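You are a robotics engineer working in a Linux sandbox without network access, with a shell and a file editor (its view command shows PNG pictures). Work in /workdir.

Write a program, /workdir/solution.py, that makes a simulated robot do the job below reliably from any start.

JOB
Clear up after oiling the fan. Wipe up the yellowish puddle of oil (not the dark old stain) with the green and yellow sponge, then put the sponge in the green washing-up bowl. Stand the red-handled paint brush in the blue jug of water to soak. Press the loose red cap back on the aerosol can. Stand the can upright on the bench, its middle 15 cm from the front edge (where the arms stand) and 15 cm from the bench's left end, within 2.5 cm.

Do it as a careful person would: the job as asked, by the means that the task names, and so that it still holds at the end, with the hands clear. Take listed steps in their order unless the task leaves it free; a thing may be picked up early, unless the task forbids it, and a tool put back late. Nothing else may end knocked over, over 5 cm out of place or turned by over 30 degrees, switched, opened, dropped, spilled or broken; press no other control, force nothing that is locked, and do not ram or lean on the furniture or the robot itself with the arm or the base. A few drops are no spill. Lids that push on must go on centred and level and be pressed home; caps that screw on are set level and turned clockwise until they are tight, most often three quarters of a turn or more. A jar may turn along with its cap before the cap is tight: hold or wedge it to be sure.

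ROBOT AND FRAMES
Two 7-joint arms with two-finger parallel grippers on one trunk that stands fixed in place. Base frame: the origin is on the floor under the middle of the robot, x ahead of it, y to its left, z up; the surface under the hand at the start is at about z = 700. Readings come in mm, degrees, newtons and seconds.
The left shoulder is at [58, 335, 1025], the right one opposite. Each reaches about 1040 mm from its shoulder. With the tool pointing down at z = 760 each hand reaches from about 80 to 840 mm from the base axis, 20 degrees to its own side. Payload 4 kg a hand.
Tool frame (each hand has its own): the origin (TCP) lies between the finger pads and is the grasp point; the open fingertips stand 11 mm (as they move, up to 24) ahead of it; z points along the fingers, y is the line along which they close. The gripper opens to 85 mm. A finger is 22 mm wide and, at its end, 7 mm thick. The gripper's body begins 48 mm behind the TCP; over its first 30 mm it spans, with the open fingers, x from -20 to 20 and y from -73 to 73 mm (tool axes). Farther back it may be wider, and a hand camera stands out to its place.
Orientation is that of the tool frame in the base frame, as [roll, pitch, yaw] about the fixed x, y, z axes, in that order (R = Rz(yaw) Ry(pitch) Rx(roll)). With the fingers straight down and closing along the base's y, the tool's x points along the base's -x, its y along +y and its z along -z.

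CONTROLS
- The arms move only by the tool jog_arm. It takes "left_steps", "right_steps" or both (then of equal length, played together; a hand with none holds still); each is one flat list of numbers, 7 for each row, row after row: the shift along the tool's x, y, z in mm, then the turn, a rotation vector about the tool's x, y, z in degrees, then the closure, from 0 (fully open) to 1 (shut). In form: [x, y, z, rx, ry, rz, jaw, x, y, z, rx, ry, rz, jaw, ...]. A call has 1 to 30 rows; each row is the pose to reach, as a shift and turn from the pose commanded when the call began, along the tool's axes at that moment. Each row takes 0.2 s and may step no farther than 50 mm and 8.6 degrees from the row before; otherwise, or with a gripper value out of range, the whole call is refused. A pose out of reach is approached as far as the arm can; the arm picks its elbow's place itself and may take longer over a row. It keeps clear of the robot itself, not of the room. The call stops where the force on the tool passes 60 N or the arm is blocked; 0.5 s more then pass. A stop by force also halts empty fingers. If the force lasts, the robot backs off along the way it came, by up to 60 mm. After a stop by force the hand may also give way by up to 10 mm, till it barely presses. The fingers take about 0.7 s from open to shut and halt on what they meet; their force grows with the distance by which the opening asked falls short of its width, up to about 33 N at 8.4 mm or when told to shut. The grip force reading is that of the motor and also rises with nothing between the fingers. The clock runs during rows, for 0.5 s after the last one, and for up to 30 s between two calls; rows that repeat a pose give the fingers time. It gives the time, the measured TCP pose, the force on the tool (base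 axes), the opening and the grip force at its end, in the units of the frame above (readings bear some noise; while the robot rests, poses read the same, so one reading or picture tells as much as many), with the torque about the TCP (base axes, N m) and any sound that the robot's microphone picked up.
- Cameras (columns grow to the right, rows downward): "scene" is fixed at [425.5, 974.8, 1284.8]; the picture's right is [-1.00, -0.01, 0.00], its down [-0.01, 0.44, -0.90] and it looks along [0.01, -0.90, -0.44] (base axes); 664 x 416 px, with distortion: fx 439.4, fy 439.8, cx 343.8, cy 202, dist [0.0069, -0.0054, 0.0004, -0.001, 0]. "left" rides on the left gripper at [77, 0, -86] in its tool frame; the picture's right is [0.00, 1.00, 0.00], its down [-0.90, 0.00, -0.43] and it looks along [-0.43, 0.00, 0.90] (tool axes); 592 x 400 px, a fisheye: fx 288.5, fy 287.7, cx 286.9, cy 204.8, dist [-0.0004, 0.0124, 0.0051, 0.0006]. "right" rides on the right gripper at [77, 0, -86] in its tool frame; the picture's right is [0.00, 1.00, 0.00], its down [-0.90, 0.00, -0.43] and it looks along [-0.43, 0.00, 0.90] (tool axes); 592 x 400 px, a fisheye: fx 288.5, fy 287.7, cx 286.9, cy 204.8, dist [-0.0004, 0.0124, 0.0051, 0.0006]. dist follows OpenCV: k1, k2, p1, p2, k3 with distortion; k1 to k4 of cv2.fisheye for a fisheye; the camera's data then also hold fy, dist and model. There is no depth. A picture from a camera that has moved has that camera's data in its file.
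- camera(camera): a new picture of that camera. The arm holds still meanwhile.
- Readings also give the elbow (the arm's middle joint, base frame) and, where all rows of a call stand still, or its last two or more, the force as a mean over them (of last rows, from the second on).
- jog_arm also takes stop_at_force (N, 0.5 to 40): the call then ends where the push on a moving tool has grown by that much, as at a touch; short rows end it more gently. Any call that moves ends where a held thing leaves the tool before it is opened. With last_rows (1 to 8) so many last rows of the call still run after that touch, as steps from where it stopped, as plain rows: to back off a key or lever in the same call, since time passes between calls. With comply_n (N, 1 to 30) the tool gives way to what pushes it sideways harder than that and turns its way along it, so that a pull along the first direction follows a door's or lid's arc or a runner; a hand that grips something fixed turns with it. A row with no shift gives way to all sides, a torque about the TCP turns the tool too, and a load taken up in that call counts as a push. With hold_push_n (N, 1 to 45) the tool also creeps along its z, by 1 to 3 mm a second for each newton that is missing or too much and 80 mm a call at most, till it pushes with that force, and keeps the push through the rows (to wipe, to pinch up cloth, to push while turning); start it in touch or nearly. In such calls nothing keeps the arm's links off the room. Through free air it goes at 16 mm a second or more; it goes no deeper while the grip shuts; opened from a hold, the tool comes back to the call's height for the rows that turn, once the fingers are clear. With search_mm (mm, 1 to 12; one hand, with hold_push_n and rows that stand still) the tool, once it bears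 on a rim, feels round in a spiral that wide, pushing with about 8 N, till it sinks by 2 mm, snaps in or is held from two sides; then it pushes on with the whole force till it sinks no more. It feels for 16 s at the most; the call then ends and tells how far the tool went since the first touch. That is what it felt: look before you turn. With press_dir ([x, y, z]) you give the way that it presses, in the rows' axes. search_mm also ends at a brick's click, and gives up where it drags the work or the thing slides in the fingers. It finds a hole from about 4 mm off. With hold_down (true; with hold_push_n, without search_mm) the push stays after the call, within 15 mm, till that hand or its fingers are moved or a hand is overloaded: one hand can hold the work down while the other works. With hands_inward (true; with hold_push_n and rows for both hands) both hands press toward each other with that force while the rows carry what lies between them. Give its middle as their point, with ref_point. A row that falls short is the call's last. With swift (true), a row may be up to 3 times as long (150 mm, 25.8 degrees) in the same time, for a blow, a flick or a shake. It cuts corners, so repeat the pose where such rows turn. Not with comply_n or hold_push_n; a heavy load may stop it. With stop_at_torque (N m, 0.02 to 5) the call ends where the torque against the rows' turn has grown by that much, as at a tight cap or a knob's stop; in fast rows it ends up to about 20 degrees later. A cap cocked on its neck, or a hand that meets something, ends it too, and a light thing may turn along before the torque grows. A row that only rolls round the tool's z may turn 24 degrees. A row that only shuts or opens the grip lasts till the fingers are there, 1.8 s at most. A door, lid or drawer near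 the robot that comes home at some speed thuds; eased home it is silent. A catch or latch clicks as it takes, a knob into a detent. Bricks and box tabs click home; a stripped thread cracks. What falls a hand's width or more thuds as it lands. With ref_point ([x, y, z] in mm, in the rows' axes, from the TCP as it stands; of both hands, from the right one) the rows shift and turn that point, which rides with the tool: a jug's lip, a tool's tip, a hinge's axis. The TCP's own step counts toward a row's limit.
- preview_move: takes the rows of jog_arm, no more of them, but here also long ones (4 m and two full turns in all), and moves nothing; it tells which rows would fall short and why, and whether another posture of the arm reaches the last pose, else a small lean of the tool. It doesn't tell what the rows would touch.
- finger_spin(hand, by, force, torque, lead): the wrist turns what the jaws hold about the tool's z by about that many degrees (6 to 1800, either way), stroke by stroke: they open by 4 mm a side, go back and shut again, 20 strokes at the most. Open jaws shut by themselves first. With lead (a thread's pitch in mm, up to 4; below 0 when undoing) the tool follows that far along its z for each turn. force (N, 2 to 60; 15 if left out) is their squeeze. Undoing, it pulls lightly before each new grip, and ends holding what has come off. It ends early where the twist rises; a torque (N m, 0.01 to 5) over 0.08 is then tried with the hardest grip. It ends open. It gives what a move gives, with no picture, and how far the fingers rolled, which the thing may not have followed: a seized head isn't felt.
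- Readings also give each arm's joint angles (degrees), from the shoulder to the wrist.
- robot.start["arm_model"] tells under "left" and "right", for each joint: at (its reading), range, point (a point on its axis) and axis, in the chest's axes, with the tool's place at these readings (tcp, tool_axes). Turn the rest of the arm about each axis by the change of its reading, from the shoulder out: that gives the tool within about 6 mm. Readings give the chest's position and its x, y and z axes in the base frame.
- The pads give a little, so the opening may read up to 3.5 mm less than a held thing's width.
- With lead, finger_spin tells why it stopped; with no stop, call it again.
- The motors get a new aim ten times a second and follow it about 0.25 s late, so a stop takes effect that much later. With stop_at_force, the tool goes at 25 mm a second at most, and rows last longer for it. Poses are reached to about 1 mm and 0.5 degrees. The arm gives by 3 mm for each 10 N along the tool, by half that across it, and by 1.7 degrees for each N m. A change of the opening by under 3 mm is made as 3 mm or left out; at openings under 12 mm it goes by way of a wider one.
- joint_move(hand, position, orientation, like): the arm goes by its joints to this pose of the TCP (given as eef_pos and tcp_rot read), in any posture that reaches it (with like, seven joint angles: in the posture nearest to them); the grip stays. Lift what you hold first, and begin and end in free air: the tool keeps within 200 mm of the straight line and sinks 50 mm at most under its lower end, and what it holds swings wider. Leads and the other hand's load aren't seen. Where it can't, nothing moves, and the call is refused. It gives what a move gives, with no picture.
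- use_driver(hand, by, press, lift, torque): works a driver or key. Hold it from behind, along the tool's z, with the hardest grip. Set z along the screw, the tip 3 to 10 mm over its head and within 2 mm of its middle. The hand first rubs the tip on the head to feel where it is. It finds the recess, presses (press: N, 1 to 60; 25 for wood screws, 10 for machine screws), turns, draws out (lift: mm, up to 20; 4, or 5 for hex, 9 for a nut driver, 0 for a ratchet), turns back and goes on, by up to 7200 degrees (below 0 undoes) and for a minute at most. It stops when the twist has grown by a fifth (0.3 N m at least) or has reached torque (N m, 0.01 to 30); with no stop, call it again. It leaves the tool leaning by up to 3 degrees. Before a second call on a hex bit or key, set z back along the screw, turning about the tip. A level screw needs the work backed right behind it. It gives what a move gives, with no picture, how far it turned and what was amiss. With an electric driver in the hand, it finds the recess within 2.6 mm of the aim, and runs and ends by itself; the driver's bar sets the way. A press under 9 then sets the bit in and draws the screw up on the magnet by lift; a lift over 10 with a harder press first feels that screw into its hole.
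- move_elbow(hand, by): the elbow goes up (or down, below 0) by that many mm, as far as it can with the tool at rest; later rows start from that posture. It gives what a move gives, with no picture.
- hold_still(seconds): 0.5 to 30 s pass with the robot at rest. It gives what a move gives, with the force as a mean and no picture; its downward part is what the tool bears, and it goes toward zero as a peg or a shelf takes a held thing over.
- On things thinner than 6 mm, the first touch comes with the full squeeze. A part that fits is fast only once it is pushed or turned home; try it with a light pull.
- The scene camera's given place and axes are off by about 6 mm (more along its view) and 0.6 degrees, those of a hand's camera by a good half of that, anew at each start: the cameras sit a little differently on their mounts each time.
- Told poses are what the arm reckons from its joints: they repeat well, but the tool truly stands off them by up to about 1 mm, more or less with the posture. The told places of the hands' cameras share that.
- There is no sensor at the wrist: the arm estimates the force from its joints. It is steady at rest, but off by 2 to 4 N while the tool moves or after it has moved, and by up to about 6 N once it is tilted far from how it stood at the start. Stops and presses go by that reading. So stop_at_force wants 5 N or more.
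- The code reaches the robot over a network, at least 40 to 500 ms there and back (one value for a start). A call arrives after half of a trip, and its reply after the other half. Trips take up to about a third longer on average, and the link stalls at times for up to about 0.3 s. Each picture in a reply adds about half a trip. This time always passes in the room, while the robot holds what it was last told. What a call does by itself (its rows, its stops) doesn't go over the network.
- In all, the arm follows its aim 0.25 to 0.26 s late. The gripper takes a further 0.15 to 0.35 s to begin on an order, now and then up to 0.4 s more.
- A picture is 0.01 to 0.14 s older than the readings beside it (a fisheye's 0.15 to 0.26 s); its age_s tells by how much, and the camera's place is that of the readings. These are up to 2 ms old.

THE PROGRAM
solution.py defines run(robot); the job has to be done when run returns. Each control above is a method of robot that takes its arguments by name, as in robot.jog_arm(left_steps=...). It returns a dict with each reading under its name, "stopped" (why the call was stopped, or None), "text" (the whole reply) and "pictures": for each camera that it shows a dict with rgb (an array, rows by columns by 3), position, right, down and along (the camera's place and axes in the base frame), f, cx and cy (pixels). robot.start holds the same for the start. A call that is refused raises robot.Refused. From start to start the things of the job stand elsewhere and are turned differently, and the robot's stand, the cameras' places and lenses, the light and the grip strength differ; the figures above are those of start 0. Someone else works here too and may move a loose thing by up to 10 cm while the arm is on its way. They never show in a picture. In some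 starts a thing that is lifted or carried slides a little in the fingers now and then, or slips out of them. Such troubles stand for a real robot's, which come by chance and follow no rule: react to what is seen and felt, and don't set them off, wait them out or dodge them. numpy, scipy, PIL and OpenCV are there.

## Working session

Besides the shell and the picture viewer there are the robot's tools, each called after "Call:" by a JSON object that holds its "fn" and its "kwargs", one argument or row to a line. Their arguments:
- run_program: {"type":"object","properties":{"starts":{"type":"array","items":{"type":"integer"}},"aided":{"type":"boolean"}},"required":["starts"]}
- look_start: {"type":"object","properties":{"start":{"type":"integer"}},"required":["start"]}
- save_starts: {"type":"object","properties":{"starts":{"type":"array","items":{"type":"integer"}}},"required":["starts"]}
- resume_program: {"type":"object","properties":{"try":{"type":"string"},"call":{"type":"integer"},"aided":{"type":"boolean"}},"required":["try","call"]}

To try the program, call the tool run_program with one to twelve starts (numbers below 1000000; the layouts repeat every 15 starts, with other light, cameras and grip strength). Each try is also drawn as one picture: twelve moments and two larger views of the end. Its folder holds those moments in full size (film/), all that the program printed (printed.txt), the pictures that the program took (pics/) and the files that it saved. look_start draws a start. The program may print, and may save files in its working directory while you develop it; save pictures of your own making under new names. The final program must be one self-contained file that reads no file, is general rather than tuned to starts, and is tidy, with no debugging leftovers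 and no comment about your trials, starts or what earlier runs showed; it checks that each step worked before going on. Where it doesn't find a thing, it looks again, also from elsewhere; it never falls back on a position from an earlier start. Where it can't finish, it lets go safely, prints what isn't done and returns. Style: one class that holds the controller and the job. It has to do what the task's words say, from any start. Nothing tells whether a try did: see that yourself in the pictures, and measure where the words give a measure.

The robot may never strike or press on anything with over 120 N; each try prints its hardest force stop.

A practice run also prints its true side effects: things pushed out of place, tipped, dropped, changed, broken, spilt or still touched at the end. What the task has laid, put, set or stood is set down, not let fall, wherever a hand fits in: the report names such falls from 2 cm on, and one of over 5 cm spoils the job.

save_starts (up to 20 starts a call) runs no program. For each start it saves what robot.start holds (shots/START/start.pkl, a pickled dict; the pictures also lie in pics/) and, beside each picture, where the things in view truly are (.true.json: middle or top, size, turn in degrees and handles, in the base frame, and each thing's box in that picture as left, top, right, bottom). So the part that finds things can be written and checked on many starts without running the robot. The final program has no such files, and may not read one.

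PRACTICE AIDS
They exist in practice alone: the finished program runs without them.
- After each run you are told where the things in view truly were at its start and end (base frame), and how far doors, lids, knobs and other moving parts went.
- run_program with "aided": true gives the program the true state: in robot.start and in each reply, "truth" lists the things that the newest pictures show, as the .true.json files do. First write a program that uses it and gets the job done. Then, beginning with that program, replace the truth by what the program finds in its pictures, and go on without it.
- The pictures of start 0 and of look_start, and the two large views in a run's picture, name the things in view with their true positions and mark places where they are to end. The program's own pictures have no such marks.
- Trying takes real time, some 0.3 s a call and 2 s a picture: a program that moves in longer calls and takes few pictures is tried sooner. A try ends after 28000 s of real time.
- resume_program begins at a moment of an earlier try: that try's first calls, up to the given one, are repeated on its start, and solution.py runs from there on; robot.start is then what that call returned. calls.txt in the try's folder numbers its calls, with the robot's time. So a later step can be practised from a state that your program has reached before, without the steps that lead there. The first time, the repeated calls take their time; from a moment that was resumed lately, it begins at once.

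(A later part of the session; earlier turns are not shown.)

```bash
cd /workdir && cat dev/p1_vision.py
```

```text
    # -------------------------------------------------------------- pictures

    def aim_view(self, picture, mount):
        """A picture's camera, with the error of its mount taken out."""
        told = np.array([picture["right"], picture["down"], picture["along"]], float)
        axes = Rotation.from_rotvec(mount[3:], degrees=True).as_matrix() @ told
        return SimpleNamespace(
            picture=picture, position=picture["position"] + mount[:3] @ told, axes=axes,
            focal=np.array([picture["f"], picture["fy"]]),
            centre=np.array([picture["cx"], picture["cy"]]), dist=np.array(picture["dist"]))

    @staticmethod
    def project(view, points):
        local = (points - view.position) @ view.axes.T
        across = np.hypot(local[..., 0], local[..., 1]) + 1e-9
        angle = np.minimum(np.arctan2(across, local[..., 2]), 1.7)
        radius = angle * np.polyval([*view.dist[::-1], 1.0], angle ** 2)
        return view.centre + view.focal * local[..., :2] * (radius / across)[..., None]

    @staticmethod
    def cast(view, pixels, z):
        """Where the rays through these pixels meet the height z."""
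        flat = (pixels - view.centre) / view.focal
        radius = np.hypot(flat[..., 0], flat[..., 1]) + 1e-9
        angle = radius
        for _ in range(6):
            angle = radius / np.polyval([*view.dist[::-1], 1.0], angle ** 2)
        rays = np.concatenate([flat * (np.sin(angle) / radius)[..., None],
                               np.cos(angle)[..., None]], -1) @ view.axes
        reach = (z - view.position[2]) / np.minimum(rays[..., 2], -1e-3)
        return view.position + rays * reach[..., None]

    def from_above(self, view, image, area, step, z=BENCH_Z):
        """An image redrawn as a plan of the height z: rows run along x, columns along y."""
        x, y = np.meshgrid(np.arange(area[0], area[1], step), np.arange(area[2], area[3], step),
                           indexing="ij")
        pixels = self.project(view, np.dstack([x, y, np.full(x.shape, z)])).astype(np.float32)
        return cv2.remap(image, pixels[..., 0], pixels[..., 1], cv2.INTER_LINEAR)

    def bench_colour(self, picture):
        """The colour of the pale surface under the hands, which serves as white."""
        view = self.aim_view(picture, np.zeros(6))
        x, y = view.position[:2]
        plan = self.from_above(view, picture["rgb"], (x - 60, x + 160, y - 200, y + 200), 4)
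        pixels = plan.reshape(-1, 3).astype(np.float32)
        low, high = np.percentile(pixels.sum(1), [60, 90])
        return np.median(pixels[(pixels.sum(1) >= low) & (pixels.sum(1) <= high)], 0)

    def make_view(self, hand, picture, tool, opening):
        """A picture with its colour maps and a mask of what the gripper leaves free."""
        view = self.aim_view(picture, self.mount[hand])
        view.hand, view.tool, view.opening = hand, tool, opening
        view.rgb = cv2.GaussianBlur(picture["rgb"].astype(np.float32), (0, 0), 0.8) / self.white[hand]
        hue, saturation, value = cv2.split(cv2.cvtColor(view.rgb, cv2.COLOR_RGB2HSV))
        view.grey = view.rgb.mean(2)

        def tint(middle, width, least):
            near = np.clip((width - np.abs((hue - middle + 180) % 360 - 180)) / 6 + 0.5, 0, 1)
            strong = np.clip((saturation - least) / (0.6 * least) + 0.5, 0, 1)
            return near * strong * np.clip((value - 0.08) / 0.08, 0, 1)

        view.maps = {
            "red": tint(358, 16, 0.3) * np.clip((value * saturation - 0.09) / 0.05, 0, 1),
            "sponge": np.maximum(tint(115, 40, 0.2), tint(58, 20, 0.42)),
            "teal": tint(172, 15, 0.2), "blue": tint(214, 20, 0.16),
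            "dark": np.clip((0.42 - value) / 0.14 + 0.5, 0, 1)}
        rows, columns = np.indices(hue.shape)
        free = np.hypot(columns - view.centre[0], rows - view.centre[1]) < 1.08 * view.focal[0]
        free = free.astype(np.uint8)
        for block in self.gripper_blocks(opening):
            corners = self.project(view, self.carry(tool, block)).astype(np.int32)
            cv2.fillConvexPoly(free, cv2.convexHull(corners), 0)
        view.free = cv2.erode(free, np.ones((9, 9), np.uint8)).astype(np.float32)
        return view

    def look(self, hand):
        """Take a picture. What the hand holds is measured in it and then masked out."""
        picture = self.robot.camera(camera=hand)["pictures"][hand]
        view = self.make_view(hand, picture, self.tool(hand), self.state[hand + "_opening"])
        if self.load[hand]:
            self.measure_hold(view)
            name, hold = self.load[hand]
            parts = {None: [self.outline(part) for part in SHAPES[name]]}
            for _, box, shape in self.silhouettes(view, parts, view.tool @ hold):
                view.free[box] *= cv2.dilate(shape, np.ones((15, 15))) == 0
        return view

    def measure_hold(self, view):
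        """Note how the load lies in the fingers, if it has slid."""
        name, hold = self.load[view.hand]

        def slid(x, z, pitch):
            return view.tool @ self.shift(x, 0, z) @ self.turn("y", pitch) @ hold

        slide = self.fit(name, [view], slid, [0, 0, 0], [4, 0, 4] if name == "brush" else [4, 4, 0])
        old, new = (self.likeness(view, name, slid(*values)) or 0 for values in ([0, 0, 0], slide))
        if (np.abs(slide) > [3, 6, 4]).any() and new > max(old + 0.05, 0.4):
            self.load[view.hand] = name, np.linalg.inv(view.tool) @ slid(*slide)

    def match_bench(self, first, second):
        """Pixels in two views that show the same spots of the bench's grain."""
        step, plans, shared = 1.5, [], 1
        for view in (first, second):
            plan = self.from_above(view, view.grey, WORK_AREA, step)
            plan = cv2.GaussianBlur(plan, (0, 0), 1.2) / (cv2.GaussianBlur(plan, (0, 0), 10) + 0.05)
            plans.append(np.clip(128 + 400 * (plan - 0.94), 0, 255).astype(np.uint8))
            shared = shared * (self.from_above(view, view.free, WORK_AREA, step) > 0.99)
        shared = cv2.erode(shared.astype(np.uint8), np.ones((21, 21), np.uint8))
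        spots = cv2.goodFeaturesToTrack(plans[0], 600, 0.002, 10, mask=shared, blockSize=9)
        if spots is None:
            return np.zeros((0, 2)), np.zeros((0, 2))
        there = cv2.calcOpticalFlowPyrLK(*plans, spots, None, winSize=(25, 25), maxLevel=2)[0]
        back = cv2.calcOpticalFlowPyrLK(*plans[::-1], there, None, winSize=(25, 25), maxLevel=2)[0]
        good = (np.linalg.norm(back - spots, axis=2) < 0.5) & (np.linalg.norm(there - spots, axis=2) < 16)
        pixels = []
        for view, found in ((first, spots[good]), (second, there[good])):
            places = found[:, ::-1] * step + WORK_AREA[::2]
            pixels.append(self.project(view, np.column_stack([places, np.full(len(places), BENCH_Z)])))
        return pixels

    def calibrate(self, hand, views):
        """Find how a camera sits on its mount, so that all its views agree on the bench."""
        pairs = list(itertools.combinations(range(len(views)), 2))
        for scales in ((4.0, 1.5), (1.0, 0.5)):
            matches = [self.match_bench(views[i], views[j]) for i, j in pairs]

            def misfit(mount):
                aimed = [self.aim_view(view.picture, mount) for view in views]
                gaps = [self.cast(aimed[i], a, BENCH_Z) - self.cast(aimed[j], b, BENCH_Z)
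                        for (i, j), (a, b) in zip(pairs, matches)]
                return np.concatenate([np.vstack(gaps)[:, :2].ravel(), mount / [4, 4, 4, 0.4, 0.4, 0.4]])

            for scale in scales:
                self.mount[hand] = least_squares(misfit, self.mount[hand], loss="cauchy", f_scale=scale).x
            views = [self.make_view(hand, view.picture, view.tool, view.opening) for view in views]
        return views

    # -------------------------------------------------------- finding things

    def silhouettes(self, view, parts, frame):
        """For each colour of a thing: where it lies in the picture and its drawn shape there."""
        height, width = view.grey.shape
        for colour, outlines in parts.items():
            pixels = [self.project(view, self.carry(frame, points)) for points in outlines]
            left, top = np.maximum(np.vstack(pixels).min(0) - 8, 0).astype(int)
            right, bottom = np.minimum(np.vstack(pixels).max(0) + 9, [width, height]).astype(int)
            if right <= left or bottom <= top:
                continue
            canvas = np.zeros((3 * (bottom - top), 3 * (right - left)), np.uint8)
            for points in pixels:
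                corners = np.round(((points - [left, top]) * 3 + 1) * 16).astype(np.int32)
                cv2.fillConvexPoly(canvas, cv2.convexHull(corners), 255, shift=4)
            shape = cv2.resize(canvas, (right - left, bottom - top), interpolation=cv2.INTER_AREA)
            yield colour, np.s_[top:bottom, left:right], shape.astype(np.float32) / 255

    def coloured_parts(self, name):
        parts = {}
        for part in SHAPES[name]:
            if part[0]:
                parts.setdefault(part[0], []).append(self.outline(part))
        return parts

    def overlap(self, views, parts, frame):
        return sum(float((shape * view.free[box] * (view.maps[colour][box] - 0.5)).sum())
                   for view in views for colour, box, shape in self.silhouettes(view, parts, frame))

    def likeness(self, view, name, frame):
        """How well a view shows the thing there (up to 1); None if it is mostly out of sight."""
        parts = self.coloured_parts(name)
        points = self.carry(frame, np.vstack([p for outlines in parts.values() for p in outlines]))
        if self.in_sight(view, points).mean() < 0.45:
            return None
        scores = []
        for colour, box, shape in self.silhouettes(view, parts, frame):
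            band = cv2.dilate(shape, np.ones((13, 13))) - cv2.dilate(shape, np.ones((5, 5)))
            inside, outside = shape * view.free[box], band * view.free[box]
            if inside.sum() > 20:
                scores.append((inside * view.maps[colour][box]).sum() / inside.sum()
                              - (outside * view.maps[colour][box]).sum() / (outside.sum() + 1))
        return float(np.mean(scores)) if scores else None

    def in_sight(self, view, points):
        pixels = self.project(view, points).astype(np.float32)[None]
        return cv2.remap(view.free, pixels[..., 0], pixels[..., 1], cv2.INTER_NEAREST)[0]

    def fit(self, name, views, frame_for, start, steps):
        """Vary a few numbers until the thing's shape covers its colours in the views."""
        parts = self.coloured_parts(name)
        best = np.array(start, float)
        for share in (1.0, 0.3):
            simplex = np.vstack([best, best + np.diag(steps) * share])
            best = minimize(lambda values: -self.overlap(views, parts, frame_for(*values)), best,
                            method="Nelder-Mead",
                            options={"initial_simplex": simplex, "xatol": 0.1, "fatol": 1.0}).x
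        return best

    def guesses(self, name, views):
        """Rough places for a thing, one for each patch of its main colour."""
        colour, outlines = next(iter(self.coloured_parts(name).items()))
        points = np.vstack(outlines)
        z = BENCH_Z + points[:, 2].mean()
        least, places = 0.15 * np.ptp(points[:, 0]) * np.ptp(points[:, 1]), []
        for view in views:
            plan = self.from_above(view, view.maps[colour] * view.free, WORK_AREA, 3, z) > 0.5
            plan = cv2.morphologyEx(plan.astype(np.uint8), cv2.MORPH_OPEN, np.ones((3, 3)))
            _, _, stats, middles = cv2.connectedComponentsWithStats(plan)
            for area, middle in zip(9 * stats[1:, 4], 3 * middles[1:, ::-1] + WORK_AREA[::2]):
                if area > least and all(np.hypot(*(middle - other)) > 25 for other in places):
                    places.append(middle)
        return places, points[:, 0].mean()

    def spot(self, name, views):
        """The frame of a thing as the views show it, or None."""
        if name == "can":
            return self.spot_can(views)
        parts = self.coloured_parts(name)
        places, offset = self.guesses(name, views)
        yaws = {"cap": [0], "capped can": [0], "brush": range(0, 360, 15),
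                "jug": range(0, 360, 15)}.get(name, range(0, 180, 15))
        best, best_score = None, 0.45
        for place in places:
            values = [*place, 0]
            for back in (offset, 0):
                tries = [[*(values[:2] - back * self.way(yaw)), yaw] for yaw in yaws] + [values]
                values = max(tries, key=lambda v: self.overlap(views, parts, self.frame(*v)))
                if self.overlap(views, parts, self.frame(*values)) > 0 or back:
                    values = self.fit(name, views, self.frame, values, [10, 10, 8])
            frame = self.frame(*values)
            scores = [s for s in (self.likeness(view, name, frame) for view in views) if s is not None]
            if scores and (max(scores) + np.mean(scores)) / 2 > best_score:
                best, best_score = frame, (max(scores) + np.mean(scores)) / 2
        self.last_score = best_score
        return best

    @staticmethod
    def ring(inner, outer, step):
        """A filter that takes the mean over a ring."""
        span = np.arange(-int(outer / step) - 1, int(outer / step) + 2) * step
        radius = np.hypot(*np.meshgrid(span, span))
        weights = np.clip(np.minimum(radius - inner, outer - radius) / step + 0.5, 0, 1)
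        return (weights / weights.sum()).astype(np.float32)

    def can_scores(self, views):
        """A plan of how much each place looks like the bare can: a white nozzle over a red foot."""
        step, total, count, foot = 2.0, 0, 0, 0
        for view in views:
            plan = self.from_above(view, view.grey, WORK_AREA, step, BENCH_Z + CAN_HEIGHT - 4)
            seen = self.from_above(view, view.free, WORK_AREA, step, BENCH_Z + CAN_HEIGHT - 4) > 0.99
            around = cv2.filter2D(plan, -1, self.ring(10, 20, step))
            nozzle = (cv2.filter2D(plan, -1, self.ring(-step, 6, step)) - around) / (around + 0.4)
            total = total + seen * np.clip(cv2.dilate(nozzle, np.ones((3, 3))), -0.1, 0.4)
            count = count + seen
            red = self.from_above(view, view.maps["red"] * view.free, WORK_AREA, step, BENCH_Z + 6)
            foot = np.maximum(foot, cv2.filter2D(red, -1, self.ring(27, 35, step)))
        scores = cv2.GaussianBlur(total / (count + 0.5) + 0.5 * np.minimum(foot, 0.25), (0, 0), 1)
        places = np.moveaxis(np.indices(scores.shape), 0, -1) * step + WORK_AREA[::2]
        for name in {"cap", "jug", "brush", "bowl"} & set(self.things):
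            scores[np.linalg.norm(places - self.things[name][:2, 3], axis=2) < 50] = 0
        return places.reshape(-1, 2), scores.ravel()

    def spot_can(self, views):
        places, scores = self.can_scores(views)
        self.last_score = scores.max()
        return self.frame(*places[scores.argmax()]) if scores.max() > 0.31 else None

    def nozzle_from_above(self, view, frame):
        """The can's exact frame from a view close over its nozzle, or None."""
        step, (x, y) = 0.25, frame[:2, 3]
        area = (x - 32, x + 32, y - 32, y + 32)
        plan = self.from_above(view, view.grey, area, step, BENCH_Z + CAN_HEIGHT - 1)
        score = (cv2.filter2D(plan, -1, self.ring(4.5, 7.3, step))
                 - cv2.filter2D(plan, -1, self.ring(7.7, 10, step)))[48:-48, 48:-48]
        peak = np.array(np.unravel_index(score.argmax(), score.shape)) + 48
        self.last_score = score.max()
        return self.frame(*(peak * step + area[::2])) if score.max() > 0.25 else None

    def oil_plan(self, view, area, step):
        """How yellow the pale top is, seen from above, and where that can be told."""
        red, green, blue = cv2.split(cv2.GaussianBlur(self.from_above(view, view.rgb, area, step),
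                                                      (0, 0), 2 / step))
        yellow = (green - blue) / (green + 0.02)
        usable = ((self.from_above(view, view.free, area, step) > 0.99) & (green > 0.45)
                  & (np.abs(red - green) < 0.07 * green) & (yellow < 0.36))
        return yellow, usable, (red - green) / (green + 0.02)

    def spot_puddle(self, views):
        """Points of the largest yellowish patch that has bare top all round it, or None."""
        step, best = 2.0, None
        for view in views:
            yellow, usable, redder = self.oil_plan(view, WORK_AREA, step)
            oily = (usable & (yellow > 0.1) & (redder < 0.012)).astype(np.uint8)
            count, labels = cv2.connectedComponents(cv2.morphologyEx(oily, cv2.MORPH_OPEN, np.ones((5, 5))))
            for label in range(1, count):
                patch = (labels == label).astype(np.uint8)
                band = cv2.dilate(patch, np.ones((19, 19))) > cv2.dilate(patch, np.ones((9, 9)))
                points = np.argwhere(patch) * step + WORK_AREA[::2]
                if (len(points) > 100 and np.ptp(points, axis=0).max() < 220
                        and (usable & (np.abs(yellow) < 0.06))[band].mean() > 0.6
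                        and (best is None or len(points) > len(best))):
                    best = points
        return best


    def oil_left(self, view):
        """Points at or near the puddle that a close view still shows oily."""
        step, low, high = 1.0, self.oil.min(0) - 45, self.oil.max(0) + 45
        area = (low[0], high[0], low[1], high[1])
        yellow, usable, redder = self.oil_plan(view, area, step)
        near = np.zeros(yellow.shape, np.uint8)
        near[tuple((self.oil - low).astype(int).T)] = 1
        near = cv2.distanceTransform(1 - near, cv2.DIST_L2, 3)
        if usable[near < 3].mean() < 0.8:
            raise RuntimeError("the place of the puddle is hidden")
        yellow = yellow - np.percentile(yellow[usable], 35)
        other = (~usable | ((yellow > 0.05) & (redder > 0.02))).astype(np.uint8)
        other = cv2.dilate(cv2.morphologyEx(other, cv2.MORPH_OPEN, np.ones((5, 5))), np.ones((15, 15)))
        oily = ((yellow > 0.04) & (other == 0) & (near < 35)).astype(np.uint8)
        return np.argwhere(cv2.morphologyEx(oily, cv2.MORPH_OPEN, np.ones((3, 3)))) * step + low

    def spot_corner(self, views):
        """The frame of the bench's front left corner, or None: the pale top ends there in two steps."""
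        step, area = 2.0, (100.0, 700.0, -200.0, 700.0)
        total, count = 0, 0
        for view in views:
            plan = cv2.GaussianBlur(self.from_above(view, view.rgb, area, step), (0, 0), 1)
            grey = plan.mean(2)
            seen = cv2.erode(self.from_above(view, view.free, area, step), np.ones((7, 7))) > 0.99
            pale = cv2.erode(np.float32((grey > 0.6) & (np.ptp(plan, axis=2) < 0.08 * grey)), np.ones((7, 7)))
            drops = [np.clip(1 - np.roll(grey, 2 * way, axis) / (np.roll(grey, -2 * way, axis) + 0.02), 0, 0.25)
                     * np.roll(pale, -6 * way, axis) for axis, way in ((0, 1), (1, -1))]
            total, count = total + seen * np.array(drops), count + seen
        edges = np.float32(total / (count + 0.3))
        best, best_score = None, 0.07
        for yaw in np.arange(-8, 8.5, 0.5):
            turn = cv2.getRotationMatrix2D((250, 100), yaw, 1)
            front, end = (cv2.warpAffine(edge, turn, edge.shape[::-1]) for edge in edges)
            score = np.sqrt(cv2.blur(front, (160, 1), anchor=(159, 0), borderType=cv2.BORDER_CONSTANT)
                            * cv2.blur(end, (1, 75), anchor=(0, 0), borderType=cv2.BORDER_CONSTANT) + 1e-6)
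            _, score, _, peak = cv2.minMaxLoc(cv2.GaussianBlur(score, (0, 0), 1.5))
            if score > best_score:
                place = (cv2.invertAffineTransform(turn) @ [*peak, 1])[::-1] * step + area[::2]
                best, best_score = self.frame(*place, -yaw), score
        self.last_score = best_score
        return best

    def bare_top(self, views):
        """A plan, in steps of 2 mm, of how far the clean pale top stretches round each place."""
        bare = False
        for view in views:
            yellow, usable, _ = self.oil_plan(view, WORK_AREA, 2.0)
            bare = bare | (usable & (np.abs(yellow) < 0.06))
        places = np.moveaxis(np.indices(bare.shape), 0, -1) * 2.0 + WORK_AREA[::2]
        local = (places - self.corner[:2, 3]) @ self.corner[:2, :2]
        bare &= (local[..., 0] > 10) & (local[..., 1] < -10)
        bare = cv2.morphologyEx(bare.astype(np.uint8), cv2.MORPH_CLOSE, np.ones((5, 5)))
        cv2.fillConvexPoly(bare, cv2.convexHull(np.int32((self.oil - WORK_AREA[::2])[:, ::-1] / 2)), 0)
        return 2.0 * cv2.distanceTransform(bare, cv2.DIST_L2, 3)
```

```bash
cd /workdir && cat dev/p2_motion.py
```

```text
    # ---------------------------------------------------------------- moving

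    def tool(self, hand):
        frame = self.shift(*self.state[hand + "_eef_pos"])
        frame[:3, :3] = Rotation.from_euler("xyz", self.state[hand + "_tcp_rot"], degrees=True).as_matrix()
        return frame

    def pose(self, hand):
        return self.pose_of(self.tool(hand), -SIDE[hand] * self.state[hand + "_joint angles"][6])

    def rows(self, hand, poses):
        back, rows = np.linalg.inv(self.tool(hand)), []
        for pose in poses:
            step = back @ self.tool_frame(pose)
            rows += [*step[:3, 3], *Rotation.from_matrix(step[:3, :3]).as_rotvec(degrees=True),
                     1 - self.opening[hand] / FULL_OPENING]
        return {hand + "_steps": [round(float(value), 3) for value in rows]}

    def gripping(self, hand):
        return self.state[hand + "_grasp_force"] > 1.5 and self.state[hand + "_opening"] > 8

    def jog(self, hand, poses, **options):
        """Play poses as the rows of one call. Tells whether a guarded move touched something."""
        self.state = self.robot.jog_arm(**self.rows(hand, poses), **options)
        stopped = self.state["stopped"]
        if self.load[hand] and not self.gripping(hand):
            name, self.load[hand] = self.load[hand][0], None
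            raise RuntimeError(f"the {name} slipped out of the {hand} hand")
        if stopped and not ("stop_at_force" in options and "as much as was asked" in stopped):
            raise RuntimeError(f"the {hand} hand was stopped: {stopped}")
        return bool(stopped)

    def move(self, hand, goal, speed=140.0, **options):
        """Go straight to a pose, easing in and out."""
        while True:
            start = self.pose(hand)
            gap = goal - start
            count = max(np.linalg.norm(gap[:3]) / (0.2 * speed), (abs(gap[3]) + np.hypot(*gap[4:])) / 5.2, 2)
            legs = int(np.ceil(count / 30))
            shares = np.linspace(0, 1, int(np.ceil(count / legs)) + 1)[1:]
            if not options:
                shares = shares * shares * (3 - 2 * shares)
            if self.jog(hand, start + np.outer(shares / legs, gap), **options):
                return True
            miss = self.pose(hand) - start - gap / legs
            if not options and np.abs(miss).max() > 20:
                raise RuntimeError(f"the {hand} hand fell short of its aim")
            if legs == 1:
                return False

    def set_fingers(self, hand, opening):
        self.opening[hand] = opening
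        self.jog(hand, [self.pose(hand)] * 4)
        return self.state[hand + "_opening"]

    def can_follow(self, hand, waypoints):
        poses, last = [], self.pose(hand)
        for pose in waypoints:
            count = int((abs(pose[3] - last[3]) + np.hypot(*(pose[4:] - last[4:]))) // 40) + 1
            poses += list(np.linspace(last, pose, count + 1)[1:])
            last = pose
        try:
            return "fall short" not in self.robot.preview_move(**self.rows(hand, poses))["text"]
        except self.robot.Refused:
            return False

    def arm(self, hand):
        """The shoulder's place, and the lengths of upper arm, forearm and hand."""
        model = self.robot.start["arm_model"][hand]
        joints = np.array([*model["point"][1::2], model["tcp"]])
        return joints[0] + self.robot.start["chest position"], np.linalg.norm(np.diff(joints, axis=0), axis=1)

    def strain(self, hand, tool):
        """How awkward a tool frame is for the arm: 0 is easy, infinity is out of reach."""
        shoulder, (upper, fore, length) = self.arm(hand)
        wrist = tool[:3, 3] - length * tool[:3, 2]
        span = np.linalg.norm(wrist - shoulder)
        if not 275 < span < upper + fore - 10 or abs(wrist[1]) > 700:
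            return np.inf
        line = (wrist - shoulder) / span
        up = np.array([0, 0, 1]) - line[2] * line
        along = (upper ** 2 - fore ** 2 + span ** 2) / (2 * span)
        elbow = shoulder + along * line + np.sqrt(upper ** 2 - along ** 2) * up / np.linalg.norm(up)
        bend = np.degrees(np.arccos(np.clip((wrist - elbow) @ tool[:3, 2] / fore, -1, 1)))
        if bend > 112:
            return np.inf
        return (max(span - (upper + fore - 40), 0) / 6 + max(350 - span, 0) / 10
                + max(bend - 90, 0) / 3 + max(abs(wrist[1]) - 550, 0) / 15)

    def hand_points(self, hand, opening):
        """Points on the gripper, its camera, the wrist and what it holds, in the tool frame."""
        blocks = self.gripper_blocks(opening)
        points = [blocks.reshape(-1, 3), (blocks[:, :4] + blocks[:, 4:]).reshape(-1, 3) / 2,
                  list(itertools.product((60, 82, 100), (-22, 0, 22), (-76, -100, -122))),
                  list(itertools.product((-78,), (-45, 0, 45), (-145, -180))),
                  [[*self.way(angle) * (42 if z > -150 else 49), z]
                   for angle in range(0, 360, 30) for z in range(-90, -360, -22)]]
        if self.load[hand]:
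            name, hold = self.load[hand]
            points += [self.carry(hold, self.outline(part, 3)[::2]) for part in SHAPES[name]]
        return np.vstack(points)

    def room(self, points, skip=()):
        """The least distance from these points to the things on the bench. The bowl is hollow."""
        least = 200.0
        for name, frame in self.things.items():
            if name in skip:
                continue
            local = (points - frame[:3, 3]) @ frame[:3, :3]
            sides = []
            for _, middle, length, width, radius, bottom, top, inset in SHAPES[name]:
                beyond = np.abs(local[:, :2] - [middle, 0]) - [length - radius, width - radius]
                side = (np.linalg.norm(np.maximum(beyond, 0), axis=1) + np.minimum(beyond.max(1), 0) - radius
                        + inset * np.clip((top - local[:, 2]) / (top - bottom), 0, 1))
                sides.append((side, np.maximum(bottom - local[:, 2], local[:, 2] - top)))
            gap = min(self.least_gap(*pair) for pair in sides)
            if name == "bowl":
                gap = max(gap, self.least_gap(-sides[0][0] - 4, local[:, 2] - SHAPES[name][-1][6]))
            least = min(least, gap)
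        return least

    @staticmethod
    def least_gap(side, above):
        return (np.hypot(np.maximum(side, 0), np.maximum(above, 0)) + np.minimum(np.maximum(side, above), 0)).min()

    def sweep(self, points, waypoints):
        """Where points of the hand pass on the way through these poses."""
        poses = [waypoints[0]]
        for first, second in zip(waypoints, waypoints[1:]):
            count = int(max(np.linalg.norm((second - first)[:3]) / 30, np.abs(second - first)[3:].max() / 10)) + 1
            poses += list(np.linspace(first, second, count + 1)[1:])
        return np.vstack([self.carry(self.tool_frame(pose), points) for pose in poses])

    def sweep_frames(self, points, tools):
        heading = self.pose_of(tools[0], 0)[3]
        return self.sweep(points, [self.pose_of(tool, heading) for tool in tools])

    def raised(self, hand, pose, z):
        """A pose lifted to the height z, and drawn in as far as the arm's length asks."""
        shoulder, (upper, fore, length) = self.arm(hand)
        pose = np.array([*pose[:2], max(pose[2], z), *pose[3:]])
        arm = pose[:3] - length * self.tool_frame(pose)[:3, 2] - shoulder
        most = np.sqrt(max((upper + fore - 11) ** 2 - arm[2] ** 2, 1))
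        pose[:2] -= arm[:2] * max(1 - most / np.hypot(*arm[:2]), 0)
        return pose

    def route(self, hand, goal):
        """Waypoints to a pose: straight if it is near, else over the top. The can is carried low."""
        start, points = self.pose(hand), self.hand_points(hand, self.opening[hand])
        need = min(25, *(self.room(self.sweep(points, [pose])) - 6 for pose in (start, goal)))
        gap, routes = goal - start, []
        if self.holds(hand, "capped can"):
            aside = np.array([-gap[1], gap[0], 0, 0, 0, 0]) / (np.hypot(*gap[:2]) + 1)
            bends = [start + share * gap + offset * aside
                     for offset in (-50, 50, -100, 100, -150, 150) for share in (0.5, 0.15)]
            routes = [[]] + [[bend] for bend in bends if bend[0] > self.corner[0, 3] + 40]
        elif np.hypot(*gap[:2]) < 130 and np.abs(gap[3:]).max() < 35:
            routes = [[]]
        for z in range(int(OVERHEAD_Z), 1200, 30):
            top = [self.raised(hand, start, z), self.raised(hand, goal, z)]
            if self.sweep(points, top)[:, 2].min() > BENCH_Z + CAPPED_HEIGHT + 5:
                routes.append([pose for pose, end in zip(top, (start, goal)) if np.abs(pose - end).max() > 2])
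        best, most = None, 3
        for route in routes:
            room = self.room(self.sweep(points, [start, *route, goal]))
            if room > need:
                return route + [goal]
            if room > most + 1:
                best, most = route + [goal], room
        return best

    def go_to_best(self, hand, plans):
        """Go to the first pose of the cheapest plan that the arm can follow, and return that plan.

        A plan is a cost and a list of tool frames. None is returned if no plan will do.
        """
        heading, options = self.pose(hand)[3], []
        for cost, frames in plans:
            first = self.pose_of(frames[0], -20 * SIDE[hand])
            cost += (max(self.strain(hand, frame) for frame in frames) + abs(first[3] - heading) / 45
                     + max(abs(first[3] + 20 * SIDE[hand]) - 130, 0) / 8)
            if np.isfinite(cost):
                options.append((cost, [self.pose_of(frame, first[3]) for frame in frames]))
        if options:
            self.take_turn(hand)
        tried = []
        for _, poses in sorted(options, key=lambda option: option[0]):
            if len(tried) >= 20:
                break
            if any(np.abs(poses[0] - other).max() < 12 for other in tried):
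                continue
            tried.append(poses[0])
            route = self.route(hand, poses[0])
            if route and self.can_follow(hand, route + poses[1:]):
                for pose in route:
                    self.move(hand, pose)
                return poses
        return None

    def hover_camera(self, hand, x, y, z, leans=(0, 15, 30, 45), headings=range(0, 360, 30)):
        """Bring a hand's camera to a place, looking down, and take a picture there."""
        plans, points = [], self.hand_points(hand, self.opening[hand])
        for heading, lean in itertools.product(headings, leans):
            tool = self.frame(x, y, heading, z) @ self.turn("y", -lean) @ self.turn("x", 180) @ self.shift(-77, 0, 86)
            if self.room(self.carry(tool, points)) > 25:
                plans.append((abs(lean - leans[0]) / 8, [tool]))
        return self.look(hand) if self.go_to_best(hand, plans) else None

    def park(self, hand):
        """Take a hand up and out to its own side."""
        plans = [(0, [self.frame(400, SIDE[hand] * 430, heading, 1100) @ self.turn("x", 180)])
                 for heading in range(0, 360, 30)]
        if np.abs(self.pose(hand)[:3] - plans[0][1][0][:3, 3]).max() > 20 and not self.go_to_best(hand, plans):
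            raise RuntimeError(f"the {hand} hand finds no way out")

    def take_turn(self, hand):
        """Make way for a hand by parking the other one."""
        if hand != self.active:
            self.park(self.active)
            self.active = hand
```

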